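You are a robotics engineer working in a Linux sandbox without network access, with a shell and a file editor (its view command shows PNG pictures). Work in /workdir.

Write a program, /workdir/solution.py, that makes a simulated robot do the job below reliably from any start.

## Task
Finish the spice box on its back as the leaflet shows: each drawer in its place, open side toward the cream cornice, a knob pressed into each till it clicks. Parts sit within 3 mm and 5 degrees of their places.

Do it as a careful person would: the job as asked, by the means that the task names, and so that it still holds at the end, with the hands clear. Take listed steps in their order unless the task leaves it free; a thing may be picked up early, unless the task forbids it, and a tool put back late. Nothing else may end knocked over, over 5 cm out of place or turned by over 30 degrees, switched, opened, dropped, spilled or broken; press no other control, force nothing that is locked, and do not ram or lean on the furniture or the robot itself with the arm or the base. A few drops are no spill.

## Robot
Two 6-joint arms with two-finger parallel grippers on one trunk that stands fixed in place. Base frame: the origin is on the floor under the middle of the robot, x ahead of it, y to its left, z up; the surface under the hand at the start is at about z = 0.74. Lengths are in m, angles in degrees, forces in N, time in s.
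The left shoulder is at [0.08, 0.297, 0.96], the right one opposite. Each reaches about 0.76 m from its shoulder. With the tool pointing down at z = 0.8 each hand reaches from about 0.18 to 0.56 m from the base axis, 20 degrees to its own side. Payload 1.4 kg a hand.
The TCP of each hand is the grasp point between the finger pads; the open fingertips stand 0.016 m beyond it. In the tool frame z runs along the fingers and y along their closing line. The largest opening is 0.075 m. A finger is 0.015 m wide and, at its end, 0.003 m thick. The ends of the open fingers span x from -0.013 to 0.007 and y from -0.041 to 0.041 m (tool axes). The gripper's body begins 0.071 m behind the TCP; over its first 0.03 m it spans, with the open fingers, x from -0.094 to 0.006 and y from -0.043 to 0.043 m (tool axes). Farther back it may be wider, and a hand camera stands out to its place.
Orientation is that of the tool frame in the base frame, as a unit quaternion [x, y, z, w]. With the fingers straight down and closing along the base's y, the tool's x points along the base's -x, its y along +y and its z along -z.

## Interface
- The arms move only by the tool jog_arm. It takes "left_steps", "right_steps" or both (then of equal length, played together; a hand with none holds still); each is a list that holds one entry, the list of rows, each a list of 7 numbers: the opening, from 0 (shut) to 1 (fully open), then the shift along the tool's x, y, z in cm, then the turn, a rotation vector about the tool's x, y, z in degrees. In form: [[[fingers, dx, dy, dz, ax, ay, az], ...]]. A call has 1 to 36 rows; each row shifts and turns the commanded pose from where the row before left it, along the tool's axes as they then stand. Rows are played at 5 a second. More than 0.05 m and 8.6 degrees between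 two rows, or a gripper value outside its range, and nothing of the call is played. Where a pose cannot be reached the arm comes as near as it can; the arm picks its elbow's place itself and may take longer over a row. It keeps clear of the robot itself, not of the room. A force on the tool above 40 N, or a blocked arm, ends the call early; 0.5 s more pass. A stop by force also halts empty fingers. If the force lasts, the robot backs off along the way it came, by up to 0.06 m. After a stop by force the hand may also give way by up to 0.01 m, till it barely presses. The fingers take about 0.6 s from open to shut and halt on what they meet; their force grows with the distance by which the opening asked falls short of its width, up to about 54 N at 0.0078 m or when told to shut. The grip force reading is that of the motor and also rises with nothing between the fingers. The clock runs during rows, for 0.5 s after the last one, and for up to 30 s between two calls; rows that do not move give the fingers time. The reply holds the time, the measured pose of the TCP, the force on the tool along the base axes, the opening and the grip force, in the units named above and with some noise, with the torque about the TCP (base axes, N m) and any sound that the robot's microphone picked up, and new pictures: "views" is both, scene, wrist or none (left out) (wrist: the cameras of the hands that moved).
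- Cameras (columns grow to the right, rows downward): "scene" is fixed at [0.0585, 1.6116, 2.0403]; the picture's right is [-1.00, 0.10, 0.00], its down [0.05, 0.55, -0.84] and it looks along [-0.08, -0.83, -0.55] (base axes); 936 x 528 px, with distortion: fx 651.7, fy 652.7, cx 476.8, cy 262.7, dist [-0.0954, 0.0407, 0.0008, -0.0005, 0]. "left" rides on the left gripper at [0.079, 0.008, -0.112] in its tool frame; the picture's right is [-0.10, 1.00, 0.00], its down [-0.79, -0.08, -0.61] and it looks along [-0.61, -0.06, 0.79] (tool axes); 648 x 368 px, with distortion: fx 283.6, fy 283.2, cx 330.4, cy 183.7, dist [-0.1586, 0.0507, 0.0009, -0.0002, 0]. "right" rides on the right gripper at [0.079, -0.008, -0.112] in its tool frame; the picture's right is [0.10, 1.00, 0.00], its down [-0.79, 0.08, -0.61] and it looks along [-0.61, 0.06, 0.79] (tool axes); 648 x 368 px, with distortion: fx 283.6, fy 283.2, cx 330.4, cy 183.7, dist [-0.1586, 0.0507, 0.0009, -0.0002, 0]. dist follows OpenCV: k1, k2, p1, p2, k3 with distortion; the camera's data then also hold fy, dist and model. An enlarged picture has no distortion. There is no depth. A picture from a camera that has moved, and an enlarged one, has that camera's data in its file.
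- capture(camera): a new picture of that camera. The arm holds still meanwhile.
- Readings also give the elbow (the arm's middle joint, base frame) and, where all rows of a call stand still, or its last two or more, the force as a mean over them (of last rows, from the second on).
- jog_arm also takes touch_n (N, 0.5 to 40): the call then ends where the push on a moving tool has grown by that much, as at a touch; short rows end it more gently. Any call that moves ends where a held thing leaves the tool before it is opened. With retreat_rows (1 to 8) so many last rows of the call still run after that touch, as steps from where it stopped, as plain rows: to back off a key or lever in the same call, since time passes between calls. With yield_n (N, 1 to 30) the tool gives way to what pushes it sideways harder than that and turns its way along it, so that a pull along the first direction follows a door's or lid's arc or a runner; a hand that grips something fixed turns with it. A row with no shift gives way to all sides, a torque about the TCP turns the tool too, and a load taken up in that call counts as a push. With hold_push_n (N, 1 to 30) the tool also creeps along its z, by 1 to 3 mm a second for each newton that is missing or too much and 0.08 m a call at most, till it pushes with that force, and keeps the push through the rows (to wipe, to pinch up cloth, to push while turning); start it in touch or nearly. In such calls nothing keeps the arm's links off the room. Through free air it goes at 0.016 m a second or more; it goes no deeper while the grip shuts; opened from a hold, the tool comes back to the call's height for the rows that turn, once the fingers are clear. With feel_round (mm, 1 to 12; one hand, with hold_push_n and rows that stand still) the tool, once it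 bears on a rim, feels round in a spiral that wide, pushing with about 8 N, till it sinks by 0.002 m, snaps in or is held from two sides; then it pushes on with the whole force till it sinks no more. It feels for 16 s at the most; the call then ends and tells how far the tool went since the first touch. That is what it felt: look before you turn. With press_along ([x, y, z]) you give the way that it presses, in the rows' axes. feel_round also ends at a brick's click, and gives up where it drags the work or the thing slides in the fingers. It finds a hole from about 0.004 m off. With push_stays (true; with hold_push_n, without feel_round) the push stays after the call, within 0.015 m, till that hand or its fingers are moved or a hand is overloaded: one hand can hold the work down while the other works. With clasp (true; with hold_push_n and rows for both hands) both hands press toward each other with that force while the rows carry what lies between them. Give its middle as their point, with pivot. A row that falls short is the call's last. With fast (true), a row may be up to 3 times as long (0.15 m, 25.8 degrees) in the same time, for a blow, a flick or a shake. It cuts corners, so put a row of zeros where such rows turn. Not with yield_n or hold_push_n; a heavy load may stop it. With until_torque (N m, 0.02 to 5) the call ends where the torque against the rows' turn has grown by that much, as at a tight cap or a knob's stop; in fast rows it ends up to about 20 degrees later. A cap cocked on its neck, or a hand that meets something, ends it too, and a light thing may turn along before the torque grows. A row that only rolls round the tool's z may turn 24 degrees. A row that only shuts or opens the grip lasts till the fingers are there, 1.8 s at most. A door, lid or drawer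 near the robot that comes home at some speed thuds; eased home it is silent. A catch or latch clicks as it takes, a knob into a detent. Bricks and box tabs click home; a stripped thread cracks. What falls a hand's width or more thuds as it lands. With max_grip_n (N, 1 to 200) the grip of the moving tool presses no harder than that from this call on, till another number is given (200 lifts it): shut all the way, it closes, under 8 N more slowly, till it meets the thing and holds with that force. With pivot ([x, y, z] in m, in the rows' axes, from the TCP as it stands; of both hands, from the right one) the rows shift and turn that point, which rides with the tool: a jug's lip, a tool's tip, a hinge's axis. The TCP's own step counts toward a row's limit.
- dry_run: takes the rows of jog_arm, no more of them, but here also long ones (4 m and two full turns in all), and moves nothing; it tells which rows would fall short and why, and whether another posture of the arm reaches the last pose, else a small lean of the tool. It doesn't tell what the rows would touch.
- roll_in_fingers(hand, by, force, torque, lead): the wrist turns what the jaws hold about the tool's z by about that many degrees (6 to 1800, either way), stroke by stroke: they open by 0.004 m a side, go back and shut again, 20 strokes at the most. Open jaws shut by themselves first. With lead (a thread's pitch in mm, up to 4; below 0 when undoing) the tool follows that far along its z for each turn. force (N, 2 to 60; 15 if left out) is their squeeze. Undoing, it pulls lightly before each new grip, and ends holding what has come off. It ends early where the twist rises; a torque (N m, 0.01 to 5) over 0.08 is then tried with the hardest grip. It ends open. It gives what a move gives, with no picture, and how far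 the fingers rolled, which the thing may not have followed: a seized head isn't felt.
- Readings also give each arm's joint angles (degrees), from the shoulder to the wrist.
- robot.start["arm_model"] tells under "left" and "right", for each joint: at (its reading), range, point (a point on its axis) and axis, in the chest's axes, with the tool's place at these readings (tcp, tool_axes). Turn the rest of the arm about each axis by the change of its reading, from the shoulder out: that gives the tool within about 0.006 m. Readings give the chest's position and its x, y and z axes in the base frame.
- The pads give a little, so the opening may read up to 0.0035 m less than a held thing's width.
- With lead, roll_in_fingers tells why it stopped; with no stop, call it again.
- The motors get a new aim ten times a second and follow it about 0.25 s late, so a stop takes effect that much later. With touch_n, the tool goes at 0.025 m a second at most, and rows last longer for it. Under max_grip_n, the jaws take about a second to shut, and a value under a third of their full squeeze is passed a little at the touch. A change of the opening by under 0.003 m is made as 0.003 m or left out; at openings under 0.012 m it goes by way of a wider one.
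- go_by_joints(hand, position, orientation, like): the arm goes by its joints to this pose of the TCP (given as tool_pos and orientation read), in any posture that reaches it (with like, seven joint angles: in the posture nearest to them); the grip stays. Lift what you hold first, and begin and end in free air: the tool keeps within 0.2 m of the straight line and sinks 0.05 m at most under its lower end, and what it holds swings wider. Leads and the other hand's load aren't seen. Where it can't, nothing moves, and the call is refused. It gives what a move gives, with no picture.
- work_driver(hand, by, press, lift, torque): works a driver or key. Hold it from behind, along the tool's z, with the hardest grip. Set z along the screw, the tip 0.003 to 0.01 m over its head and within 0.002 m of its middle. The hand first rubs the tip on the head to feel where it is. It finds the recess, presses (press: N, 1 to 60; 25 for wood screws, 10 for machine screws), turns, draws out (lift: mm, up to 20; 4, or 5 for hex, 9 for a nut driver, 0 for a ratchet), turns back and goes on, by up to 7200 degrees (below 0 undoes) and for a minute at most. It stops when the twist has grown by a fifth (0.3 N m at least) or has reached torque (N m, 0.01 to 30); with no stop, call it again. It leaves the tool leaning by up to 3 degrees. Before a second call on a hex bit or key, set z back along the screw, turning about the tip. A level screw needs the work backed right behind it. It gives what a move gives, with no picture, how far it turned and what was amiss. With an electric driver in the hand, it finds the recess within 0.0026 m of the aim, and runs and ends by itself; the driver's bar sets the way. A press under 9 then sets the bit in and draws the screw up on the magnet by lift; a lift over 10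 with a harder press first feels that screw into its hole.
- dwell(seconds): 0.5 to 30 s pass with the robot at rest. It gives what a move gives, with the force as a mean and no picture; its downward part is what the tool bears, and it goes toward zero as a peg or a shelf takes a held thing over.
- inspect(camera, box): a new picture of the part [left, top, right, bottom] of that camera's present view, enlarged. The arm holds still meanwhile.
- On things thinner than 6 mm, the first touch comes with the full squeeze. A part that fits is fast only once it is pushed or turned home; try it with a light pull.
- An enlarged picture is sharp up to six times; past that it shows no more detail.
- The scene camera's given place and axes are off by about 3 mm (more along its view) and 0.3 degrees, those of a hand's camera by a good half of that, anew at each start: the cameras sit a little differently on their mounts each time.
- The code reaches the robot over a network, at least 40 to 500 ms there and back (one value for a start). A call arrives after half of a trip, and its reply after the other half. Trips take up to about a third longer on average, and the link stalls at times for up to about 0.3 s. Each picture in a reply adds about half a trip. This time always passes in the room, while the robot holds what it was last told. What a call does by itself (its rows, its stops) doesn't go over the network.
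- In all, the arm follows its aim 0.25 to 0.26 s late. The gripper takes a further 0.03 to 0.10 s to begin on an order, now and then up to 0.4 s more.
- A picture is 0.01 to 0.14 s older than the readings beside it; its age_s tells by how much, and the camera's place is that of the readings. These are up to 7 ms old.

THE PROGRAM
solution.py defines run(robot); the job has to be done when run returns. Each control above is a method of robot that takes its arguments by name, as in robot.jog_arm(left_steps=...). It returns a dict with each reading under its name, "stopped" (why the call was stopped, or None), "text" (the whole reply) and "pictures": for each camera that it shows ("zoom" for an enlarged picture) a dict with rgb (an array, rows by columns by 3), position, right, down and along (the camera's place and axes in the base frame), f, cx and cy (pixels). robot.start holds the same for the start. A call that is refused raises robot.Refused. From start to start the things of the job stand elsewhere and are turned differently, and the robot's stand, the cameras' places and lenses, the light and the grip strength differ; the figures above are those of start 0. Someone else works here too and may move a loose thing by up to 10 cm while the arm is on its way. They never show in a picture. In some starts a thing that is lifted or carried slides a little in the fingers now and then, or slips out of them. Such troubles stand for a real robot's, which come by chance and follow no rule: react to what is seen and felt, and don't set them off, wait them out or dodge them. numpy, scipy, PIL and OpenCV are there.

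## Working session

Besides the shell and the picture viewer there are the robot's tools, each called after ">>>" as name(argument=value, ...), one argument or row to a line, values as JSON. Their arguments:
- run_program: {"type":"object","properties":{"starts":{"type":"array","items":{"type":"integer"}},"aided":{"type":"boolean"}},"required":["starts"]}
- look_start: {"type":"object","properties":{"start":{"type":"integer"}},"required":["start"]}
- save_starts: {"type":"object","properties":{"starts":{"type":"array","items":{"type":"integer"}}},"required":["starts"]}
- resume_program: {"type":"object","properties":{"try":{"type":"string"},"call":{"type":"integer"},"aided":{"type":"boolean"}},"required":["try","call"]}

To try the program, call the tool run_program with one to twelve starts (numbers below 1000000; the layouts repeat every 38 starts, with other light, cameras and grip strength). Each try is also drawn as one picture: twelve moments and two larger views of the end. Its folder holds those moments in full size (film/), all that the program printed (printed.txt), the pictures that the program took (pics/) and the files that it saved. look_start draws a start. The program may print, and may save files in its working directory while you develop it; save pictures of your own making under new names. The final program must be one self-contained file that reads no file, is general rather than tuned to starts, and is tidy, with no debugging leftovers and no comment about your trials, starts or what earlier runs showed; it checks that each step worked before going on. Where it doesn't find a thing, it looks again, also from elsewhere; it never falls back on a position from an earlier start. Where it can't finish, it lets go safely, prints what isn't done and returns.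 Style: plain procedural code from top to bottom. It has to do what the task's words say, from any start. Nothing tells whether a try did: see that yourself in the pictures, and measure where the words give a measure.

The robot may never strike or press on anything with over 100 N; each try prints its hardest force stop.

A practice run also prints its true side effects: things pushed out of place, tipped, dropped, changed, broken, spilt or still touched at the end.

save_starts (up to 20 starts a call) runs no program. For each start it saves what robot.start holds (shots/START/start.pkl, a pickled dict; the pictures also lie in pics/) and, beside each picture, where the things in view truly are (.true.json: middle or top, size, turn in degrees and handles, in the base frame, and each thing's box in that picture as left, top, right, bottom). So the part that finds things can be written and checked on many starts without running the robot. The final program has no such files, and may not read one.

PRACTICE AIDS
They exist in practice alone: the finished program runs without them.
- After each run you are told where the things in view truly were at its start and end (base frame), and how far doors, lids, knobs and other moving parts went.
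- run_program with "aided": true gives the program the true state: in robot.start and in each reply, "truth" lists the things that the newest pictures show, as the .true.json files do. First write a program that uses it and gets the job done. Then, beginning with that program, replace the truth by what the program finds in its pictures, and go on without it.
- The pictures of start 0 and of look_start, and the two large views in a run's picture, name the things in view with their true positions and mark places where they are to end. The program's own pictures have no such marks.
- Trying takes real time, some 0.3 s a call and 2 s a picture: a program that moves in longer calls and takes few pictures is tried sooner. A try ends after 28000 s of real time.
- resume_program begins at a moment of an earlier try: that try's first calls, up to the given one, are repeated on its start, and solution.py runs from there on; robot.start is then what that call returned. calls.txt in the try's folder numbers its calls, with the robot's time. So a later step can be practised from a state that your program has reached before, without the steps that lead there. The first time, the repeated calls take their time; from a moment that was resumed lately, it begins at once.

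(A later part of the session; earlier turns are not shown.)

>>> run_program(
  starts=[2,6,9,11,13,16,21,42],
  aided=true,
)

```text
start 2: the program ran to its end; ended at 1925 s after 775 calls; force stops 0; side effects: none; picture: runs/027_start2/film.png
truly, at the start (base frame, m): blue spice drawer middle [0.423, -0.378, 0.784], turned 137.0 degrees; teal spice drawer middle [0.526, 0.136, 0.784], turned 100.0 degrees; green spice drawer middle [0.373, -0.261, 0.784], turned -179.0 degrees; yellow spice drawer middle [0.543, 0.274, 0.784], turned -47.0 degrees; purple spice drawer middle [0.307, -0.366, 0.784], turned 2.0 degrees; orange spice drawer middle [0.393, 0.294, 0.784], turned 145.0 degrees; cream spice drawer middle [0.454, 0.405, 0.78], turned 125.0 degrees; wooden peg knob middle [0.508, 0.388, 0.756], turned 56.0 degrees; wooden peg knob middle [0.377, -0.208, 0.758], turned 138.0 degrees; wooden peg knob middle [0.293, 0.127, 0.758], turned 106.0 degrees; wooden peg knob middle [0.425, -0.233, 0.758], turned -136.0 degrees; wooden peg knob middle [0.495, -0.192, 0.758], turned -42.0 degrees; wooden peg knob middle [0.481, -0.342, 0.758], turned -100.0 degrees; wooden peg knob middle [0.422, 0.136, 0.758], turned 43.0 degrees; spice box middle [0.478, -0.028, 0.791], turned -90.0 degrees; spice box work board middle [0.435, -0.028, 0.75], turned -90.0 degrees
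truly, at the end (base frame, m): blue spice drawer middle [0.492, 0.054, 0.79], turned -90.0 degrees; teal spice drawer middle [0.492, 0.0, 0.79], turned -90.0 degrees; green spice drawer middle [0.491, -0.055, 0.79], turned -90.0 degrees; yellow spice drawer middle [0.491, -0.11, 0.79], turned -90.0 degrees; purple spice drawer middle [0.436, 0.045, 0.79], turned -90.0 degrees; orange spice drawer middle [0.436, -0.028, 0.79], turned -90.0 degrees; cream spice drawer middle [0.436, -0.101, 0.79], turned -90.0 degrees; wooden peg knob middle [0.492, 0.054, 0.831], turned 104.0 degrees; wooden peg knob middle [0.436, -0.028, 0.831], turned -136.0 degrees; wooden peg knob middle [0.436, -0.101, 0.831], turned -146.0 degrees; wooden peg knob middle [0.492, 0.0, 0.831], turned -147.0 degrees; wooden peg knob middle [0.491, -0.11, 0.831], turned -92.0 degrees; wooden peg knob middle [0.491, -0.055, 0.831], turned -148.0 degrees; wooden peg knob middle [0.436, 0.045, 0.831], turned 68.0 degrees
775 1924.8 421 MB 110 s cpu

start 6: the program ran to its end; ended at 2552 s after 1053 calls; force stops 0; side effects: none; picture: runs/027_start6/film.png
truly, at the start (base frame, m): blue spice drawer middle [0.229, -0.531, 0.784], turned 62.0 degrees; teal spice drawer middle [0.207, 0.175, 0.784], turned -2.0 degrees; green spice drawer middle [0.338, -0.427, 0.784], turned -47.0 degrees; yellow spice drawer middle [0.361, 0.028, 0.784], turned -85.0 degrees; purple spice drawer middle [0.422, -0.513, 0.784], turned -120.0 degrees; orange spice drawer middle [0.511, 0.082, 0.782], turned -128.0 degrees; cream spice drawer middle [0.296, 0.182, 0.784], turned 39.0 degrees; wooden peg knob middle [0.414, 0.109, 0.758], turned 170.0 degrees; wooden peg knob middle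 [0.313, -0.03, 0.758], turned 171.0 degrees; wooden peg knob middle [0.252, 0.08, 0.758], turned -71.0 degrees; wooden peg knob middle [0.248, -0.246, 0.758], turned -144.0 degrees; wooden peg knob middle [0.233, -0.365, 0.758], turned -151.0 degrees; wooden peg knob middle [0.197, 0.019, 0.758], turned 167.0 degrees; wooden peg knob middle [0.324, -0.342, 0.758], turned 25.0 degrees; spice box middle [0.378, -0.178, 0.791], turned -90.0 degrees; spice box work board middle [0.335, -0.178, 0.75], turned -90.0 degrees
truly, at the end (base frame, m): blue spice drawer middle [0.392, -0.096, 0.79], turned -90.0 degrees; green spice drawer middle [0.393, -0.205, 0.79], turned -90.0 degrees; yellow spice drawer middle [0.393, -0.26, 0.79], turned -90.0 degrees; orange spice drawer middle [0.542, 0.067, 0.772], turned -12.0 degrees; cream spice drawer middle [0.338, -0.251, 0.79], turned -90.0 degrees; wooden peg knob middle [0.414, 0.11, 0.758], turned 171.0 degrees; wooden peg knob middle [0.392, -0.096, 0.831], turned 100.0 degrees; wooden peg knob middle [0.393, -0.26, 0.831], turned -53.0 degrees; wooden peg knob middle [0.338, -0.251, 0.831], turned -154.0 degrees; spice box middle [0.378, -0.178, 0.791], turned -90.0 degrees
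Not done: the orange drawer is not in its place.
1053 2551.4 429 MB 232 s cpu

start 9: the program ran to its end; ended at 1923 s after 778 calls; force stops 0; side effects: none; picture: runs/027_start9/film.png
truly, at the start (base frame, m): blue spice drawer middle [0.273, -0.409, 0.784], turned -174.0 degrees; teal spice drawer middle [0.36, 0.146, 0.784], turned 38.0 degrees; green spice drawer middle [0.361, -0.443, 0.784], turned 76.0 degrees; yellow spice drawer middle [0.519, 0.262, 0.784], turned -127.0 degrees; purple spice drawer middle [0.528, -0.331, 0.784], turned 77.0 degrees; orange spice drawer middle [0.406, 0.299, 0.784], turned 128.0 degrees; cream spice drawer middle [0.256, 0.283, 0.784], turned 80.0 degrees; wooden peg knob middle [0.258, 0.114, 0.758], turned -63.0 degrees; wooden peg knob middle [0.543, 0.156, 0.758], turned -1.0 degrees; wooden peg knob middle [0.373, -0.276, 0.758], turned -50.0 degrees; wooden peg knob middle [0.236, -0.123, 0.758], turned -149.0 degrees; wooden peg knob middle [0.359, -0.34, 0.758], turned -57.0 degrees; wooden peg knob middle [0.542, -0.108, 0.758], turned -81.0 degrees; wooden peg knob middle [0.481, -0.261, 0.758], turned 70.0 degrees; spice box middle [0.428, -0.078, 0.791], turned -90.0 degrees; spice box work board middle [0.385, -0.078, 0.75], turned -90.0 degrees
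truly, at the end (base frame, m): blue spice drawer middle [0.442, 0.004, 0.79], turned -90.0 degrees; teal spice drawer middle [0.442, -0.051, 0.79], turned -90.0 degrees; green spice drawer middle [0.442, -0.106, 0.79], turned -90.0 degrees; yellow spice drawer middle [0.442, -0.16, 0.79], turned -90.0 degrees; purple spice drawer middle [0.386, -0.006, 0.79], turned -90.0 degrees; orange spice drawer middle [0.388, -0.079, 0.79], turned -90.0 degrees; cream spice drawer middle [0.387, -0.152, 0.79], turned -90.0 degrees; wooden peg knob middle [0.388, -0.079, 0.831], turned 96.0 degrees; wooden peg knob middle [0.442, -0.051, 0.831], turned -166.0 degrees; wooden peg knob middle [0.442, -0.16, 0.831], turned -88.0 degrees; wooden peg knob middle [0.386, -0.006, 0.831], turned -128.0 degrees; wooden peg knob middle [0.387, -0.152, 0.831], turned -149.0 degrees; wooden peg knob middle [0.442, 0.004, 0.831], turned 153.0 degrees; wooden peg knob middle [0.442, -0.106, 0.831], turned -163.0 degrees
778 1922.6 429 MB 112 s cpu

start 11: the program ran to its end; ended at 1712 s after 702 calls; force stops 0; side effects: none; picture: runs/027_start11/film.png
truly, at the start (base frame, m): blue spice drawer middle [0.329, -0.268, 0.784], turned -14.0 degrees; teal spice drawer middle [0.269, 0.232, 0.784], turned 116.0 degrees; green spice drawer middle [0.356, -0.39, 0.784], turned 81.0 degrees; yellow spice drawer middle [0.355, 0.264, 0.784], turned 16.0 degrees; purple spice drawer middle [0.254, -0.394, 0.784], turned 47.0 degrees; orange spice drawer middle [0.425, 0.239, 0.784], turned 86.0 degrees; cream spice drawer middle [0.477, 0.389, 0.781], turned -94.0 degrees; wooden peg knob middle [0.305, -0.081, 0.758], turned -11.0 degrees; wooden peg knob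 middle [0.336, 0.179, 0.758], turned -74.0 degrees; wooden peg knob middle [0.419, 0.151, 0.758], turned -12.0 degrees; wooden peg knob middle [0.469, 0.137, 0.758], turned 14.0 degrees; wooden peg knob middle [0.542, 0.076, 0.758], turned 106.0 degrees; wooden peg knob middle [0.441, -0.326, 0.758], turned -173.0 degrees; wooden peg knob middle [0.497, -0.336, 0.758], turned 17.0 degrees; spice box middle [0.428, -0.028, 0.791], turned -90.0 degrees; spice box work board middle [0.385, -0.028, 0.75], turned -90.0 degrees
truly, at the end (base frame, m): blue spice drawer middle [0.442, 0.055, 0.79], turned -90.0 degrees; teal spice drawer middle [0.442, 0.0, 0.79], turned -90.0 degrees; green spice drawer middle [0.442, -0.056, 0.79], turned -90.0 degrees; yellow spice drawer middle [0.442, -0.11, 0.79], turned -90.0 degrees; purple spice drawer middle [0.387, 0.046, 0.79], turned -90.0 degrees; orange spice drawer middle [0.387, -0.028, 0.79], turned -90.0 degrees; cream spice drawer middle [0.388, -0.101, 0.79], turned -90.0 degrees; wooden peg knob middle [0.387, 0.046, 0.831], turned 147.0 degrees; wooden peg knob middle [0.387, -0.028, 0.831], turned 141.0 degrees; wooden peg knob middle [0.442, 0.0, 0.831], turned -148.0 degrees; wooden peg knob middle [0.388, -0.101, 0.831], turned 177.0 degrees; wooden peg knob middle [0.442, -0.11, 0.831], turned 124.0 degrees; wooden peg knob middle [0.442, -0.056, 0.831], turned -147.0 degrees; wooden peg knob middle [0.442, 0.055, 0.831], turned -140.0 degrees
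702 1712.1 421 MB 116 s cpu

start 13: the program ran to its end; ended at 2939 s after 1108 calls; force stops 0; side effects: none; picture: runs/027_start13/film.png
truly, at the start (base frame, m): blue spice drawer middle [0.304, -0.372, 0.784], turned -103.0 degrees; teal spice drawer middle [0.401, 0.276, 0.784], turned -74.0 degrees; green spice drawer middle [0.397, -0.439, 0.782], turned -49.0 degrees; yellow spice drawer middle [0.331, 0.187, 0.784], turned 147.0 degrees; purple spice drawer middle [0.525, -0.321, 0.784], turned 121.0 degrees; orange spice drawer middle [0.437, 0.176, 0.784], turned -76.0 degrees; cream spice drawer middle [0.519, 0.427, 0.763], turned 166.0 degrees; wooden peg knob middle [0.354, -0.115, 0.758], turned -162.0 degrees; wooden peg knob middle [0.594, 0.159, 0.758], turned -31.0 degrees; wooden peg knob middle [0.291, 0.039, 0.758], turned -101.0 degrees; wooden peg knob middle [0.447, -0.314, 0.758], turned -171.0 degrees; wooden peg knob middle [0.281, -0.152, 0.758], turned -114.0 degrees; wooden peg knob middle [0.321, -0.242, 0.758], turned -104.0 degrees; spice box middle [0.478, -0.028, 0.791], turned -90.0 degrees; spice box work board middle [0.435, -0.028, 0.75], turned -90.0 degrees
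truly, at the end (base frame, m): blue spice drawer middle [0.493, 0.053, 0.79], turned -90.0 degrees; teal spice drawer middle [0.493, -0.001, 0.79], turned -90.0 degrees; green spice drawer middle [0.492, -0.056, 0.79], turned -90.0 degrees; yellow spice drawer middle [0.492, -0.111, 0.79], turned -90.0 degrees; purple spice drawer middle [0.438, 0.045, 0.79], turned -90.0 degrees; orange spice drawer middle [0.437, -0.028, 0.79], turned -90.0 degrees; cream spice drawer middle [0.437, -0.102, 0.79], turned -89.0 degrees; wooden peg knob middle [0.354, -0.116, 0.758], turned -163.0 degrees; wooden peg knob middle [0.546, 0.3, 0.758], turned 58.0 degrees; wooden peg knob middle [0.292, 0.038, 0.758], turned -101.0 degrees; wooden peg knob middle [0.281, -0.152, 0.758], turned -114.0 degrees; wooden peg knob middle [0.493, -0.001, 0.831], turned 136.0 degrees; wooden peg knob middle [0.321, -0.242, 0.758], turned -104.0 degrees
Not done: the blue drawer has no knob.
Not done: the green drawer has no knob.
Not done: the yellow drawer has no knob.
Not done: the purple drawer has no knob.
Not done: the orange drawer has no knob.
Not done: the cream drawer has no knob.
1108 2939.4 418 MB 127 s cpu

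start 16: the program ran to its end; ended at 1756 s after 683 calls; force stops 0; side effects: none; picture: runs/027_start16/film.png
truly, at the start (base frame, m): blue spice drawer middle [0.573, -0.308, 0.784], turned 179.0 degrees; teal spice drawer middle [0.389, 0.395, 0.78], turned -40.0 degrees; green spice drawer middle [0.368, -0.327, 0.784], turned 2.0 degrees; yellow spice drawer middle [0.477, 0.14, 0.784], turned -85.0 degrees; purple spice drawer middle [0.36, -0.474, 0.763], turned -29.0 degrees; orange spice drawer middle [0.372, 0.169, 0.784], turned -174.0 degrees; cream spice drawer middle [0.354, 0.271, 0.784], turned -81.0 degrees; wooden peg knob middle [0.451, 0.233, 0.758], turned 134.0 degrees; wooden peg knob middle [0.3, 0.335, 0.758], turned -82.0 degrees; wooden peg knob middle [0.282, 0.25, 0.758], turned -179.0 degrees; wooden peg knob middle [0.284, 0.005, 0.758], turned -121.0 degrees; wooden peg knob middle [0.36, -0.188, 0.758], turned -105.0 degrees; wooden peg knob middle [0.467, -0.283, 0.758], turned -34.0 degrees; wooden peg knob middle [0.277, 0.045, 0.758], turned -129.0 degrees; spice box work board middle [0.435, -0.028, 0.75], turned -90.0 degrees; spice box middle [0.478, -0.028, 0.791], turned -90.0 degrees
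truly, at the end (base frame, m): blue spice drawer middle [0.489, 0.053, 0.79], turned -90.0 degrees; teal spice drawer middle [0.489, -0.002, 0.79], turned -90.0 degrees; green spice drawer middle [0.49, -0.058, 0.79], turned -90.0 degrees; yellow spice drawer middle [0.49, -0.112, 0.79], turned 90.0 degrees; purple spice drawer middle [0.434, 0.044, 0.79], turned -90.0 degrees; orange spice drawer middle [0.434, -0.03, 0.79], turned -90.0 degrees; cream spice drawer middle [0.435, -0.103, 0.79], turned -90.0 degrees; wooden peg knob middle [0.489, 0.053, 0.831], turned 152.0 degrees; wooden peg knob middle [0.489, -0.002, 0.831], turned 146.0 degrees; wooden peg knob middle [0.49, -0.058, 0.831], turned 144.0 degrees; wooden peg knob middle [0.434, -0.03, 0.831], turned -167.0 degrees; wooden peg knob middle [0.434, 0.044, 0.831], turned 82.0 degrees; wooden peg knob middle [0.49, -0.112, 0.831], turned -87.0 degrees; wooden peg knob middle [0.435, -0.103, 0.831], turned -175.0 degrees
683 1755.6 424 MB 96 s cpu

start 21: the program ran to its end; ended at 2061 s after 800 calls; force stops 0; side effects: spice purple is still touched; picture: runs/027_start21/film.png
truly, at the start (base frame, m): blue spice drawer middle [0.405, -0.243, 0.784], turned 8.0 degrees; teal spice drawer middle [0.533, 0.109, 0.784], turned -60.0 degrees; green spice drawer middle [0.528, -0.279, 0.784], turned 70.0 degrees; yellow spice drawer middle [0.52, 0.363, 0.763], turned 149.0 degrees; purple spice drawer middle [0.446, -0.374, 0.784], turned -140.0 degrees; orange spice drawer middle [0.397, 0.131, 0.784], turned 59.0 degrees; cream spice drawer middle [0.303, 0.258, 0.784], turned -177.0 degrees; wooden peg knob middle [0.294, 0.012, 0.758], turned -110.0 degrees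; wooden peg knob middle [0.334, 0.168, 0.758], turned 85.0 degrees; wooden peg knob middle [0.448, 0.238, 0.758], turned 2.0 degrees; wooden peg knob middle [0.287, -0.3, 0.758], turned -174.0 degrees; wooden peg knob middle [0.227, -0.205, 0.758], turned 145.0 degrees; wooden peg knob middle [0.234, -0.071, 0.758], turned -81.0 degrees; wooden peg knob middle [0.301, -0.243, 0.758], turned -57.0 degrees; spice box middle [0.428, -0.078, 0.791], turned -90.0 degrees; spice box work board middle [0.385, -0.078, 0.75], turned -90.0 degrees
truly, at the end (base frame, m): blue spice drawer middle [0.442, 0.005, 0.79], turned 90.0 degrees; teal spice drawer middle [0.442, -0.05, 0.79], turned -90.0 degrees; green spice drawer middle [0.442, -0.106, 0.79], turned -90.0 degrees; yellow spice drawer middle [0.442, -0.16, 0.79], turned -90.0 degrees; purple spice drawer middle [0.203, -0.426, 0.78], turned -173.0 degrees; orange spice drawer middle [0.387, -0.078, 0.79], turned -90.0 degrees; cream spice drawer middle [0.387, -0.152, 0.79], turned -90.0 degrees; wooden peg knob middle [0.442, -0.05, 0.831], turned -153.0 degrees; wooden peg knob middle [0.442, -0.16, 0.831], turned -58.0 degrees; wooden peg knob middle [0.442, 0.005, 0.831], turned -135.0 degrees; wooden peg knob middle [0.442, -0.106, 0.831], turned -148.0 degrees; wooden peg knob middle [0.387, -0.152, 0.831], turned -158.0 degrees; wooden peg knob middle [0.387, -0.078, 0.831], turned 111.0 degrees; wooden peg knob middle [0.301, -0.243, 0.758], turned -57.0 degrees
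Not done: the purple drawer is not in its place.
800 2060.9 421 MB 180 s cpu

start 42: the program ran to its end; ended at 1765 s after 697 calls; force stops 0; side effects: none; picture: runs/027_start42/film.png
truly, at the start (base frame, m): blue spice drawer middle [0.389, -0.541, 0.784], turned -146.0 degrees; teal spice drawer middle [0.462, 0.024, 0.784], turned -155.0 degrees; green spice drawer middle [0.33, -0.438, 0.784], turned 35.0 degrees; yellow spice drawer middle [0.218, 0.201, 0.784], turned 117.0 degrees; purple spice drawer middle [0.419, -0.46, 0.784], turned 162.0 degrees; orange spice drawer middle [0.406, 0.176, 0.784], turned 75.0 degrees; cream spice drawer middle [0.225, 0.067, 0.784], turned -90.0 degrees; wooden peg knob middle [0.31, 0.158, 0.758], turned -136.0 degrees; wooden peg knob middle [0.355, 0.027, 0.758], turned 123.0 degrees; wooden peg knob middle [0.493, -0.092, 0.758], turned 43.0 degrees; wooden peg knob middle [0.265, -0.146, 0.758], turned 93.0 degrees; wooden peg knob middle [0.233, -0.401, 0.758], turned -175.0 degrees; spice box middle [0.378, -0.178, 0.791], turned -90.0 degrees; spice box work board middle [0.335, -0.178, 0.75], turned -90.0 degrees; spice box leaflet middle [0.651, -0.133, 0.873], turned -85.0 degrees
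truly, at the end (base frame, m): blue spice drawer middle [0.392, -0.097, 0.79], turned -90.0 degrees; teal spice drawer middle [0.392, -0.151, 0.79], turned -90.0 degrees; green spice drawer middle [0.392, -0.206, 0.79], turned -90.0 degrees; yellow spice drawer middle [0.392, -0.261, 0.79], turned -90.0 degrees; purple spice drawer middle [0.336, -0.106, 0.79], turned -90.0 degrees; orange spice drawer middle [0.337, -0.179, 0.79], turned -90.0 degrees; cream spice drawer middle [0.337, -0.252, 0.79], turned -90.0 degrees; wooden peg knob middle [0.392, -0.206, 0.831], turned 112.0 degrees; wooden peg knob middle [0.392, -0.097, 0.831], turned 128.0 degrees; wooden peg knob middle [0.392, -0.261, 0.831], turned -79.0 degrees; wooden peg knob middle [0.337, -0.179, 0.831], turned 171.0 degrees; wooden peg knob middle [0.392, -0.151, 0.831], turned 165.0 degrees; wooden peg knob middle [0.336, -0.106, 0.831], turned -142.0 degrees; wooden peg knob middle [0.337, -0.252, 0.831], turned -21.0 degrees
697 1764.4 438 MB 119 s cpu
```

```bash
cd /workdir && cp -r src src_027 && for s in 16 21; do echo == $s; grep -nE "RESULT|LOST|NUDGE|BOX MOVED|!|REFUSED|no entry|MOVE|sides|drawer" runs/027_start$s/log.txt | cut -c1-190 | head -n 70; done
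```

```text
== 16
61:[72]   sides blue [ 0.8   0.   -1.48 -4.74]
63:[74]   sides blue [ 1.47  0.   -1.48 -5.54]
64:[74] MOVE blue right cost 1.49 to blue [ 110.36 -277.45   -4.46] [27.5 82.5 25. ] tilt 36.0 36.0 True 198.5
80:[105]   BOX MOVED [ 0.    0.   -0.09  2.36  1.3  -0.  ]
82:[106] RESULT blue True 275.7
85:[109]   sides teal [ 0.13 -0.8  -1.52 -0.71]
86:[109] MOVE teal left cost 1.16 to teal [-70.83 431.6  -10.67] [27.5 27.5 20. ] tilt 16.0 24.0 True 287.0
101:[138] RESULT teal True 359.6
103:[138] MOVE green right cost 1.13 to green [ -95.07 -298.04   -6.1 ] [ 27.5 -27.5  20. ] tilt 11.0 12.0 True 359.6
118:[169] RESULT green True 440.6
121:[171]   sides yellow [ 0.   -0.47 -0.27  0.  ]
123:[173]   sides yellow [ 0.45  0.   -0.47 -0.09]
125:[175]   sides yellow [ 0.23  0.   -0.47 -0.03]
127:[177]   sides yellow [ 0.23  0.   -0.47  0.15]
129:[179]   sides yellow [ 0.14  0.   -0.47  0.13]
131:[181]   sides yellow [ 0.49 -0.14  0.   -0.47]
133:[183]   sides yellow [ 1.19 -0.02  0.   -0.47]
134:[183] MOVE yellow left cost 2.40 to None [ 16.   172.19  -7.14] [ 19.53 333.59  -6.  ] tilt 0.0 0.0 True 468.6
143:[203] MOVE yellow left cost 1.36 to yellow [ 17.54 333.    -6.89] [ 27.5 -82.5  20. ] tilt 48.0 48.0 True 531.2
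164:[251] RESULT yellow True 648.9
166:[251] MOVE purple right cost 2.66 to None [-121.51 -474.54  -62.25] [  74.08 -331.11   -6.  ] tilt 30.0 60.0 True 648.9
175:[270] MOVE purple right cost 1.11 to purple [  72.12 -332.38   -4.96] [-27.5   73.33  16.  ] tilt 23.0 24.0 True 704.5
190:[300] RESULT purple True 784.7
193:[302]   sides orange [1.15 0.  ]
194:[302] MOVE orange right cost 1.24 to orange [-90.4  200.85  -7.57] [-27.5   0.   16. ] tilt 35.0 36.0 True 788.7
209:[326] RESULT orange True 836.0
212:[328]   sides cream [ 0.   -1.16]
214:[330]   sides cream [ 0.7  -1.16]
215:[330] MOVE cream left cost 1.22 to cream [-108.26  303.     -6.33] [-27.5  -73.33  16.  ] tilt 36.0 36.0 True 846.4
232:[365] RESULT cream True 938.8
234:[365] MOVE knob right cost 1.39 to yellow [   0.78 -246.3   -64.31] [ 27.5 -82.5  14.5] tilt 18.0 57.0 True 938.8
252:[406]    ! right None heard: snap
256:[410] RESULT knob True 1051.9
258:[410] MOVE knob left cost 1.16 to blue [ -9.16 254.19 -65.01] [27.5 82.5 14.5] tilt 18.0 56.0 True 1051.9
276:[447]    ! left None heard: snap
280:[451] RESULT knob True 1155.8
282:[451] MOVE knob left cost 1.91 to purple [-105.63 -150.91  -65.12] [-27.5   73.33  14.5 ] tilt 32.0 46.0 True 1155.8
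314:[504]    ! left None heard: snap
318:[508] RESULT knob True 1290.3
320:[508] MOVE knob left cost 1.11 to teal [-168.02  371.63  -65.31] [27.5 27.5 14.5] tilt 24.0 52.0 True 1290.3
347:[552]    ! left None heard: snap
351:[558] RESULT knob True 1417.3
353:[558] MOVE knob left cost 1.01 to green [-173.54  284.76  -65.14] [ 27.5 -27.5  14.5] tilt 30.0 46.0 True 1417.3
371:[594]    ! left None heard: snap
375:[598] RESULT knob True 1539.1
377:[598] MOVE knob left cost 1.65 to orange [-179.2    42.56  -65.07] [-27.5   0.   14.5] tilt 24.0 52.0 True 1539.1
395:[634]    ! left None heard: snap
399:[638] RESULT knob True 1645.7
401:[638] MOVE knob left cost 1.58 to cream [-184.41   82.67  -65.12] [-27.5  -73.33  14.5 ] tilt 36.0 40.0 True 1645.7
425:[674]   BOX MOVED [-0.    0.   -0.1  -1.52  2.18 -0.  ]
427:[678]    ! right None heard: snap
431:[682] RESULT knob True 1750.2
== 21
62:[70]   sides blue [ 0.53  0.    0.   -1.09]
64:[72]   sides blue [ 1.28  0.    0.   -0.39]
65:[72] MOVE blue right cost 1.15 to blue [  -8.29 -162.04   -6.64] [27.5 82.5 20. ] tilt 11.0 12.0 True 184.8
86:[115] RESULT blue True 298.5
89:[117]   sides teal [ 0.   -0.71 -2.55 -0.8 ]
91:[120]   sides teal [ 0.71 -1.51 -2.55 -0.8 ]
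92:[120] MOVE teal left cost 1.21 to teal [117.95 186.19  -6.39] [27.5 27.5 20. ] tilt 24.0 24.0 True 315.6
107:[147] RESULT teal True 375.0
109:[147] MOVE green right cost 1.43 to green [ 112.95 -200.63   -5.48] [ 27.5 -27.5  25. ] tilt 0.0 0.0 True 375.0
124:[175] RESULT green True 450.5
126:[175] MOVE yellow left cost 4.20 to None [124.71 471.62 -63.85] [-160.82  215.94  -53.  ] tilt 11.0 15.0 True 450.5
135:[199] MOVE yellow right cost 2.54 to None [-162.33  218.85  -53.32] [-150.   -332.31   -6.  ] tilt 49.0 40.0 True 516.6
145:[223] MOVE yellow right cost 1.06 to yellow [-151.65 -331.32   -7.73] [ 27.5 -82.5  20. ] tilt 0.0 0.0 True 601.8
160:[247] RESULT yellow True 649.5
163:[249]   LOST purple
184:[290] RESULT purple False 753.7
187:[292]   sides orange [0.81 0.  ]
189:[294]   sides orange [1.49 0.  ]
190:[294] MOVE orange left cost 1.12 to orange [-13.44 208.93  -6.3 ] [-27.5   0.   16. ] tilt 24.0 24.0 True 777.5
211:[338] RESULT orange True 879.0
214:[340]   sides cream [ 0.24 -0.8 ]
215:[340] MOVE cream left cost 1.56 to cream [-111.16  338.06   -5.7 ] [-27.5  -73.33  20.  ] tilt 47.0 48.0 True 885.2
236:[379] RESULT cream True 972.7
253:[411] RESULT purple False 1045.7
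270:[443] RESULT purple False 1129.3
272:[443] MOVE knob left cost 1.06 to blue [ 25.72 320.98 -64.88] [27.5 82.5 14.5] tilt 48.0 29.0 True 1129.3
340:[563]    ! left None heard: snap
344:[567] RESULT knob True 1471.9
346:[567] MOVE knob right cost 1.04 to yellow [-86.06 240.26 -66.62] [ 27.5 -82.5  14.5] tilt 42.0 35.0 True 1471.9
364:[606]    ! right None heard: snap
368:[610] RESULT knob True 1570.3
370:[610] MOVE knob right cost 3.42 to None [-119.69   98.72  -65.18] [ -66.67 -304.62  -65.4 ] tilt 12.0 13.0 False 1570.3
380:[627] MOVE knob right cost 1.01 to teal [ -71.37 -300.36  -64.85] [27.5 27.5 14.5] tilt 30.0 46.0 True 1623.2
398:[666]    ! right None heard: snap
402:[670] RESULT knob True 1753.4
404:[670] MOVE knob right cost 1.00 to green [-120.95 -225.28  -64.18] [ 27.5 -27.5  14.5] tilt 30.0 44.0 True 1753.4
422:[707]    ! right None heard: snap
426:[711] RESULT knob True 1857.6
428:[711] MOVE knob right cost 1.68 to cream [-185.44 -135.43  -65.51] [-27.5  -73.33  14.5 ] tilt 32.0 45.0 True 1857.6
446:[739]    ! right None heard: snap
450:[743] RESULT knob True 1929.4
452:[743] MOVE knob right cost 2.57 to None [-186.59   13.44  -65.23] [ -11.11 -221.54  -65.4 ] tilt 22.0 23.0 True 1929.4
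463:[762] MOVE knob right cost 1.28 to orange [ -12.97 -221.13  -65.59] [-27.5   0.   14.5] tilt 48.0 28.0 True 1981.0
481:[795]    ! right None heard: snap
485:[799] RESULT knob True 2055.7
```

```bash
cd /workdir && cat src/p3_things.py
```

```text
# ---------------------------------------------------------------- finding the drawers

def drawer_shape(wide):
    """A drawer in its own frame: the origin is the middle of its front, x points to its open side."""
    half = 32 if wide else 23
    plate = np.array([(-23, -half, -12), (23, half, 0)]) * MM
    body = np.array([(-22.9, 0.1 - half, -69.3), (22.9, half - 0.1, -12)]) * MM

    def wires(block):
        return [(a, b) for a, b in itertools.combinations(corners(block), 2) if (a != b).sum() == 1]

    block = np.array([(*plate[0, :2], -70 * MM), plate[1]])
    outer = dotted(wires(plate) + [line for line in wires(body) if min(line[0][2], line[1][2]) < plate[0, 2]], 4 * MM)
    facing = 1 * (outer[:, :3] > block[1] - MM) - (outer[:, :3] < block[0] + MM)

    def outline(eye):
        shown = (facing * unit(eye - outer[:, :3])).max(1) > 0.1
        return np.vstack([outer[shown], HOLE[:len(HOLE) * int(unit(eye)[2] > 0.25)]])

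    def front(eye):
        dots = outline(eye)
        return dots[dots[:, 2] > -13 * MM]

    return SimpleNamespace(plate=plate, block=block, outline=outline, front=front, solids=[corners(block)],
                           middle=block.mean(0), skin=lattice(*block, 0.024),
                           sides=turn("z", np.arange(0, 360, 180 if wide else 90) * DEG))


HOLE = circle((0, 0, -0.3 * MM), 4.7 * MM, 16)
NARROW, WIDE = drawer_shape(False), drawer_shape(True)
UPSIDE_DOWN = shift(DRAWER_FOOT) @ turn("x", np.pi)
# The fronts' tints (red against green, green against blue), less that of the board.
TINTS = {"blue": (-0.32, -0.58), "teal": (-0.97, -0.36), "green": (-0.32, -0.04), "yellow": (0.05, 0.72),
         "purple": (0.28, -0.55), "orange": (0.26, -0.01), "cream": (-0.14, -0.13)}


def loose(turning, sliding):
    """The stiffness for a pose that is known to so many degrees and millimetres."""
    return np.diag(np.r_[np.broadcast_to(turning, 3) * DEG, np.broadcast_to(sliding, 3) * MM] ** -2.0)


def loose_in(frame, turning, sliding):
    """The same, with the degrees and millimetres given along the axes in which a frame stands."""
    axes = np.kron(np.eye(2), frame[:3, :3])
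    return axes.T @ loose(turning, sliding) @ axes


def best_shots(shots, points, count):
    """The pictures that show some points best."""
    merit = [visible(shot, points).mean() ** 2 * shot.zoom ** 0.5 / length(points.mean(0) - shot.pose[:3, 3])
             for shot in shots]
    return [shots[k] for k in np.argsort(merit)[::-1][:count] if merit[k] > 0.5]


def plan_grid(z, area=AREA):
    x, y = np.meshgrid(*(np.arange(low, high, 2 * MM) for low, high in area.T), indexing="ij")
    return np.dstack([x, y, np.full_like(x, z)]).astype(np.float32)


def plan_view(shot, grid):
    """A picture's pixels for a level grid, and the weight that each deserves."""
    spots, away = project(shot, grid), shot.pose[:3, 3] - grid
    clear = shot.free.copy()
    beam = carried(shot.arm.body, corners(grown(BEAM, 6 * MM)))
    for solid in (corners(CARCASS), corners(CORNICE), corners(FEET), beam):
        if grid[..., 2].min() < 0:
            paint(clear, shot, solid, 0)
    weight = sample(clear, spots, False) * np.clip(away[..., 2] / length(away) ** 2 / 3.5, 0, 1) ** 2
    return spots, weight.astype(np.float32)


def paint(mask, shot, points, value):
    """Fill the picture of a convex solid."""
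    local = carried(inverse(shot.pose), np.linspace(points[:, None], points, 9).reshape(-1, 3))
    local = local[local[:, 2] > 0.4 * length(local)]
    if len(local) > 2:
        cv2.fillConvexPoly(mask, cv2.convexHull(np.clip(pixels(shot, local), -3000, 3000).astype(np.int32)), value)


def peaks(merit, count, apart):
    rows, columns = np.nonzero((merit == cv2.dilate(merit, np.ones((apart, apart)))) & (merit > 0))
    order = np.argsort(-merit[rows, columns])[:count]
    return zip(rows[order], columns[order])


def drawer_guesses(shots, dropped):
    """Poses at which the pictures agree on a rectangle of a drawer's size, at the height of its upper side."""
    angles = np.arange(18) * 10 * DEG
    lying = shift((-35 * MM, 0, -23 * MM)) @ turn("y", -np.pi / 2)
    on_edge = shift((-35 * MM, 0, -32 * MM)) @ turn("y", -np.pi / 2) @ turn("z", np.pi / 2)
    upright, ends = np.array([np.eye(4), UPSIDE_DOWN][:1 + dropped]), turn("z", np.array([0, np.pi]))
    standing = [(NARROW, 23, 23, upright), (WIDE, 23, 32, upright)]
    flat, tall = [(NARROW, 35, 23, ends @ lying), (WIDE, 35, 32, ends @ lying)], [(WIDE, 35, 23, ends @ on_edge)]
    guesses = []
    levels = [(-6, standing), (-13, standing + tall), (-21, tall), (-30, flat), (-39, flat)]
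    for z, kinds in levels + [(46, flat), (64, tall), (70, standing)] * dropped:
        grid = plan_grid(z * MM, AREA if z < 0 else grown(CARCASS[:, :2], 0.05))
        edges, total = np.zeros((18,) + grid.shape[:2], np.float32), 0.3
        for shot in shots:
            spots, weight = plan_view(shot, grid)
            dx, dy = np.gradient(cv2.GaussianBlur(sample(shot.tone, spots), (0, 0), 0.7), axis=(0, 1))
            xx, xy, yy = (dx * dx).sum(-1), (dx * dy).sum(-1), (dy * dy).sum(-1)
            strength = weight * np.minimum(np.sqrt(xx + yy), 0.03) / (xx + yy + 1e-9) ** 2
            for k, (cos, sin) in enumerate(zip(np.cos(angles).tolist(), np.sin(angles).tolist())):
                edges[k] += strength * (cos * cos * xx + 2 * cos * sin * xy + sin * sin * yy) ** 2
            total = total + weight
        edges /= total
        for shape, a, b, seats in kinds:
            merits = []
            for k, angle in enumerate(angles):
                sides = []
                for quarter, (across, along) in enumerate(((a, b), (b, a))):
                    for sign in (1, -1):
                        line = carried(turn("z", angle + quarter * np.pi / 2),
                                       np.linspace((sign * across, -along, 0), (sign * across, along, 0), 40) / 2)
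                        kernel = np.zeros((55, 55), np.float32)
                        np.add.at(kernel, tuple(np.round(line[:, :2] + 27).astype(int).T), 1 / 40)
                        sides.append(cv2.filter2D(edges[(k + 9 * quarter) % 18], -1, kernel))
                merits.append(np.sqrt(np.maximum(sides, 0)).mean(0) + np.sqrt(np.maximum(np.min(sides, 0), 0)))
            merit, best = np.max(merits, 0), np.argmax(merits, 0)
            for row, column in peaks(merit, 12, 11):
                place = shift(grid[row, column]) @ turn("z", angles[best[row, column]])
                guesses.append((merit[row, column], shape, place @ seats))
    return sorted(guesses, key=lambda guess: -guess[0])


def tint(rgb):
    logs = np.log(np.asarray(rgb, np.float32) + 6)
    return logs[..., :2] - logs[..., 1:]


def board_tint(shots):
    """The board's tint in one camera's pictures."""
    points = lattice((-0.12, -0.38, BOARD), (0.12, 0.38, BOARD), 0.02)
    points = points[abs(points[:, 1]) > 0.17]
    return np.median(np.vstack([tint(sample(shot.rgb, project(shot, points)))[visible(shot, points)]
                                for shot in shots]), 0)


def plate_tint(shape, frame, shots):
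    x, y, _ = shape.plate[1] - 4 * MM
    faces = [(UP, [(a, b, 0) for a in (-x, 0, x) for b in (-y, y)])]
    for sign in (1, -1):
        faces += [((sign, 0, 0), [(sign * (x + 4 * MM), b, -5 * MM) for b in (-y, 0, y)]),
                  ((0, sign, 0), [(a, sign * (y + 4 * MM), -5 * MM) for a in (-x, 0, x)])]
    tints = []
    for shot, (normal, points) in itertools.product(shots, faces):
        if unit(carried(inverse(frame), shot.pose[:3, 3]) - points[0]) @ normal > 0.45:
            placed = carried(frame, np.array(points))
            tints += list(tint(sample(shot.rgb, project(shot, placed)))[visible(shot, placed)] - shot.arm.board_tint)
    return np.median(tints, 0) if tints else np.full(2, 9.0)


def middle(thing):
    return carried(thing.pose, thing.shape.middle)


def worth(match):
    return match.hits * match.share


def fit_drawer(shape, frame, shots):
    match = fit(shape.front, frame, shots, loose(10, 6), (6, 4))
    return fit(shape.outline, match.pose, shots, loose(10, 6), (4, 3, 2, 2))


def find_drawers(job, shots):
    """Give a pose to each lost drawer that the pictures show."""
    offers = []
    for _, shape, frames in drawer_guesses(shots, job.surveyed)[:60]:
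        for frame in frames:
            near = best_shots(shots, carried(frame, shape.solids[0]), 8)
            match = fit_drawer(shape, frame, near)
            seen = plate_tint(shape, match.pose, near)
            for drawer in job.drawers:
                unlike = length(seen - TINTS[drawer.name])
                if drawer.shape is shape and unlike < 0.35 and match.share > 0.38 and match.hits > 60:
                    offers.append((match.share - 0.5 * unlike, drawer, match.pose, seen))
    for merit, drawer, frame, seen in sorted(offers, key=lambda offer: -offer[0]):
        place = carried(frame, drawer.shape.middle)
        if drawer.pose is None and all(other.pose is None or length(middle(other) - place) > 42 * MM
                                       for other in job.drawers):
            drawer.pose, drawer.votes = frame, np.zeros(len(drawer.shape.sides))
            log("  found", drawer.name, f"{merit:.2f}", place / MM, "tint", seen)  #dbg
    for drawer in job.drawers:
        if drawer.pose is not None and not drawer.votes.any():
            judge_sides(job, drawer, shots)


def side_points(drawer):
    """A grid over each side that may be the open one."""
    grids = []
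    for side in drawer.shape.sides:
        half = drawer.shape.plate[1, 1] - 2 * MM
        y, z = np.meshgrid(np.linspace(-half, half, 20), np.linspace(-14 * MM, -65 * MM, 26))
        grids.append(carried(drawer.pose @ side, np.dstack([np.full_like(y, 22.5 * MM), y, z])))
    return np.array(grids)


def unblocked(job, points, eyes, but):
    """Which points neither the box nor another drawer hides from the eyes."""
    clear = in_the_open(job.arms[0], points, eyes)
    for other in job.drawers:
        if other is not but and other.pose is not None and not other.done:
            back = inverse(other.pose)
            clear &= ~crossed(carried(back, points), carried(back, eyes), grown(other.shape.block, 2 * MM))
    return clear


def judge_sides(job, drawer, shots):
    """Vote on the open side: a wall shows only its grain, an opening shows shaded inner corners."""
    for k, grid in enumerate(side_points(drawer)):
        normal, points = (drawer.pose @ drawer.shape.sides[k])[:3, 0], grid.reshape(-1, 3)
        for shot in shots:
            away = shot.pose[:3, 3] - points.mean(0)
            quality = min(unit(away) @ normal / 0.45, 1) * min(0.2 * shot.zoom ** 0.5 / length(away), 1)
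            if quality > 0.3 and (visible(shot, points) & unblocked(job, points, shot.pose[:3, 3], drawer)).all():
                shade = 2 * np.log(sample(shot.tone, project(shot, grid)).mean(-1) + 0.03)
                shade -= shade.mean(0)
                rough = abs(shade - shade.mean(1)[:, None]).mean()
                drawer.votes[k] += quality * np.clip(np.log(rough / 0.052), -0.8, 0.8)
    best = drawer.votes.argmax()
    drawer.pose, drawer.votes = drawer.pose @ drawer.shape.sides[best], np.roll(drawer.votes, -best)


def side_known(drawer):
    facing_down = drawer.pose[2, 0] < -0.7
    return (drawer.votes[0] - drawer.votes[1:].max() > 0.9 and drawer.votes[0] > 0.45 and drawer.votes[1:].max() < 0.2
            or drawer.votes[1:].max() < -0.5 and (facing_down or drawer.votes[0] > 0))


# ---------------------------------------------------------------- finding the knobs and the leaflet

def knob_shape():
    """A knob in its own frame: the origin is the middle of its head, the peg points along -z."""
    profile = np.array([(6.95, 0), (6.05, 5.45), (4.55, 9.53), (2.88, 10.42), (-2.88, 10.42), (-3.97, 9.73),
                        (-7.25, 5.66), (-10.1, 5.46), (-14.3, 7.45), (-14.4, 3.97), (-22.9, 3.97), (-24.3, 2.68)]) * MM
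    levels = np.arange(6.85, -24.2, -0.4) * MM
    radii = np.interp(-levels, -profile[:, 0], profile[:, 1])
    slopes = np.diff(profile[:, 1]) / np.diff(profile[:, 0])
    slopes = slopes[np.searchsorted(-profile[:, 0], -levels) - 1][1::2]
    rims = np.vstack([circle((0, 0, z), radius, int(4 * radius / MM) + 8) for z, radius in profile[1:]])

    def outline(eye):
        z, radius = levels[1::2], radii[1::2]
        cosine = (radius + slopes * (eye[2] - z)) / max(length(eye[:2]), 1e-6)
        dots = [rims]
        for sign in (1, -1):
            angle = np.arctan2(eye[1], eye[0]) + sign * np.arccos(np.clip(cosine, -1, 1))
            outward = np.c_[np.cos(angle), np.sin(angle)]
            dots.append(np.c_[radius[:, None] * outward, z, unit(np.c_[slopes[:, None] * outward, 0 * z + 1])]
                        [abs(cosine) < 1])
        dots = np.vstack(dots)
        way = eye - dots[:, :3]
        start = (dots[:, :2] * way[:, :2]).sum(1, keepdims=True) / (way[:, :2] ** 2).sum(1, keepdims=True)
        steps = np.c_[(levels - dots[:, 2:3]) / np.where(abs(way[:, 2:]) < 1e-6, 1e-6, way[:, 2:]), -start]
        passed = dots[:, None, :3] + steps[..., None] * way[:, None]
        inside = np.interp(-passed[..., 2], -profile[:, 0], profile[:, 1], 0, 0) - length(passed[..., :2])
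        return dots[inside.max(1) < 0.05 * MM]

    solids = [np.vstack([circle((0, 0, z), radius, 12)[:, :3] for z, radius in part])
              for part in (profile[[1, 2, 3, 4, 6]], profile[7:9], profile[9:])]
    return SimpleNamespace(outline=outline, solids=solids, skin=np.vstack(solids)[::2], middle=-5 * MM * UP)


KNOB = knob_shape()


def redness(shot):
    """How much redder than the board each pixel is."""
    return tint(shot.tone ** 2 * 255)[..., 0] - shot.arm.board_tint[0]


def in_red(shot):
    """The picture with edges only where a knob's colour ends."""
    red = cv2.GaussianBlur(np.clip(redness(shot), -0.05, 0.25), (0, 0), 0.5 * shot.grain)
    return SimpleNamespace(**{**vars(shot), "tone": np.dstack([0.4 * red] * 3)})


def over_block(points, block):
    return ((points[..., :2] > block[0, :2]) & (points[..., :2] < block[1, :2])).all(-1)


def floor_under(job, points):
    on_board = over_block(carried(inverse(job.board), points), PLANK)
    return np.where(over_block(points, CARCASS), 0, np.where(on_board, BOARD, TABLE))


def levelled(frame):
    """A level frame at a knob's head, with x toward its peg."""
    return shift(frame[:3, 3]) @ turn("z", np.arctan2(-frame[1, 2], -frame[0, 2]))


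def lying_knob(job, place, heading, tilt=KNOB_LEAN):
    """A knob on the board or the table, with its peg toward a heading."""
    place = np.array(place, float)
    place[..., 2] = floor_under(job, place) + 10.6 * MM
    return shift(place) @ turn("z", heading) @ turn("y", -tilt)


def slid(shape, frame, shot, reach, level=True):
    """A pose, moved by up to a reach to where a picture's edges suit it best."""
    centre, eye = carried(frame, shape.middle), shot.pose[:3, 3]
    scale = carried(inverse(shot.pose), centre)[2] / shot.focus[0]
    move = shot.pose[:3, :2] @ best_slide(shot, frame, shape.outline, min(reach / scale / shot.grain, 50))[0] * scale
    ray = unit(centre + move - eye)
    return shift(move - ray * move[2] / ray[2] if level and ray[2] < -0.3 else move) @ frame


def fit_knob(frame, shots, keys, turning, sliding):
    """Fit a knob first by its colour's outline and then by all its edges."""
    match = fit(KNOB.outline, frame, keys, loose((turning, turning, 0.1), sliding), (6, 4, 3))
    return fit(KNOB.outline, match.pose, shots, loose((turning, turning, 0.1), 1.5), (2, 2))


def laid_flat(match, shot):
    """A knob's fit at the lean with which it rests on a flat top, unless a picture speaks against that."""
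    start = levelled(match.pose) @ turn("y", -KNOB_LEAN)
    flat = fit(KNOB.outline, start, [shot], loose_in(start, (0.02, 0.02, 3), 1.5), (3, 2, 2))
    end_on = unit(carried(inverse(start), shot.pose[:3, 3]))[2] > 0.9
    suits = abs(start[2, 2] - match.pose[2, 2]) < 0.32 and (end_on or flat.share > match.share - 0.12)
    return flat if suits else match


def keyed(place, shots):
    """The pictures in which a knob at a place stands out best; the box is too much like it in colour."""
    return shots if place[2] > -20 * MM else [in_red(shot) for shot in shots]


def knob_at(job, place, shots, reach=0.0):
    """The best fit of a knob with its head near a place, turned any way."""
    keys = keyed(place, shots)
    starts = list(lying_knob(job, [place] * 10, np.arange(10) * np.pi / 5))
    starts += [shift(high * MM * UP) @ lying_knob(job, place, 0, tilt) for high, tilt in ((-3.6, np.pi), (5, 0))]
    if reach and shots:
        starts += [slid(KNOB, start, keys[0], reach) for start in starts]
    matches = [fit(KNOB.outline, start, keys, loose((20, 20, 0.1), 3), (6, 4, 3)) for start in starts]
    matches.sort(key=lambda match: -match.share)
    return max((fit_knob(match.pose, shots, keys, 10, 2) for match in matches[:4]), key=lambda match: match.share)


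def red_spots(job, shots):
    """Places on the board and the table at which the pictures agree on a knob's colour."""
    grid = plan_grid(0)
    grid[..., 2] = np.minimum(floor_under(job, grid), BOARD) + 10 * MM
    merit, total = 0, 0.15
    for shot in shots:
        covered = SimpleNamespace(**{**vars(shot), "free": shot.free.copy()})
        for drawer in job.drawers:
            if drawer.pose is not None:
                paint(covered.free, shot, carried(drawer.pose, corners(grown(drawer.shape.block, MM))), 0)
        spots, weight = plan_view(covered, grid)
        merit, total = merit + weight * np.clip(sample(redness(shot), spots), 0, 0.2), total + weight
    merit = cv2.GaussianBlur(merit / total, (0, 0), 2.5)
    return [(grid[peak].astype(float), merit[peak]) for peak in peaks(merit * (merit > 0.06), 16, 9)]


def odd_spots(job, shots):
    """Places on the filled box at which something covers part of a drawer's front."""
    spots = []
    for drawer in job.drawers:
        half = drawer.shape.plate[1, :2] - 2 * MM
        grid = plan_grid(0, np.array([-half, half]) + np.array(CELLS[drawer.name]) * MM)
        views = [(sample(shot.rgb, project(shot, grid)), visible(shot, grid), shot.arm) for shot in shots]
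        odd = [np.where(shown, length(tint(rgb) - arm.board_tint - TINTS[drawer.name]), np.nan)
               for rgb, shown, arm in views if shown.mean() > 0.6]
        if drawer.done and odd:
            odd = cv2.GaussianBlur(np.nan_to_num(np.fmin.reduce(odd)).astype(np.float32), (0, 0), 2)
            spots += [(grid[peak] + 10 * MM * UP, 0.1) for peak in peaks(odd * (odd > 0.18), 2, 7)]
    return spots


def is_new(job, frame, but=None):
    place = carried(frame, KNOB.middle)
    return all(knob is but or knob.pose is None or length(middle(knob) - place) > 15 * MM for knob in job.knobs)


def find_knobs(job, shots):
    """Give poses to lost knobs where the pictures plainly show one, and note the hunches that remain."""
    offers = []
    for place, merit in red_spots(job, shots) + odd_spots(job, shots):
        near = [shot for shot in shots if unblocked(job, place, shot.pose[:3, 3], None)]
        near = best_shots(near, place + lattice((-1, -1, 0), (1, 1, 0), 1) * 12 * MM, 5)
        match = knob_at(job, place, near, 16 * MM * (place[2] > 0))
        log("   spot", place / MM, f"{merit:.3f} {match.share:.2f} {match.hits}", match.pose[:3, 3] / MM, match.pose[:3, 2])  #dbg
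        likely = 3 * MM < match.pose[2, 3] - floor_under(job, place) < 28 * MM
        offers.append((match.share * likely, merit, match.pose if likely else lying_knob(job, place, 0)))
    job.hunches, lost = [], [knob for knob in job.knobs if knob.pose is None]
    for share, merit, frame in sorted(offers, key=lambda offer: -offer[0] - 5 * offer[1]):
        if lost and is_new(job, frame):
            if (share > 0.58 or merit > 0.115) and frame[2, 3] < -20 * MM:
                lost.pop(0).pose = frame
            else:
                job.hunches.append(frame)


def find_leaflet(job, shots):
    """Place the leaflet's lower edge by where its bright sheet ends."""
    slope = np.array([np.cos(63 * DEG), 0, np.sin(63 * DEG)])
    rim = np.array([(0, y) for y in np.linspace(-0.19, 0.19, 12)]
                   + [(s, y) for s in (0.02, 0.05, 0.08) for y in (-0.21, 0.21)])
    inward = np.where(rim[:, :1] == 0, slope, -np.sign(rim[:, 1:]) * (0, 1, 0)) * 7 * MM
    points = rim[:, :1] * slope + rim[:, 1:] * (0, 1, 0)
    places = lattice((0.14, -0.16, -0.2), (0.32, 0.16, 0.2), 0.008)
    frames = shift(np.c_[places[:, :2], np.full(len(places), TABLE)]) @ turn("z", places[:, 2] * 2)
    merit, total = 0, 5
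    for shot in best_shots(shots, lattice((0.22, -0.15, TABLE), (0.22, 0.15, TABLE), 0.02), 8):
        spots = [project(shot, carried(frames, points + sign * inward)).reshape(-1, 41 * len(points), 2)
                 for sign in (1, -1)]
        light, shown = shot.tone[..., 2].copy(), in_view(shot, spots[0]) & in_view(shot, spots[1])
        step = np.clip(sample(light, spots[0]) - sample(light, spots[1]), -0.08, 0.08)
        merit = merit + (step * shown).reshape(len(frames), -1).sum(1)
        total = total + shown.reshape(len(frames), -1).sum(1)
    if np.max(merit / total) > 0.03:
        job.leaflet = frames[(merit / total).argmax()]
    log("  leaflet", np.max(merit / total), untwist(job.leaflet) * 1000)  #dbg
```

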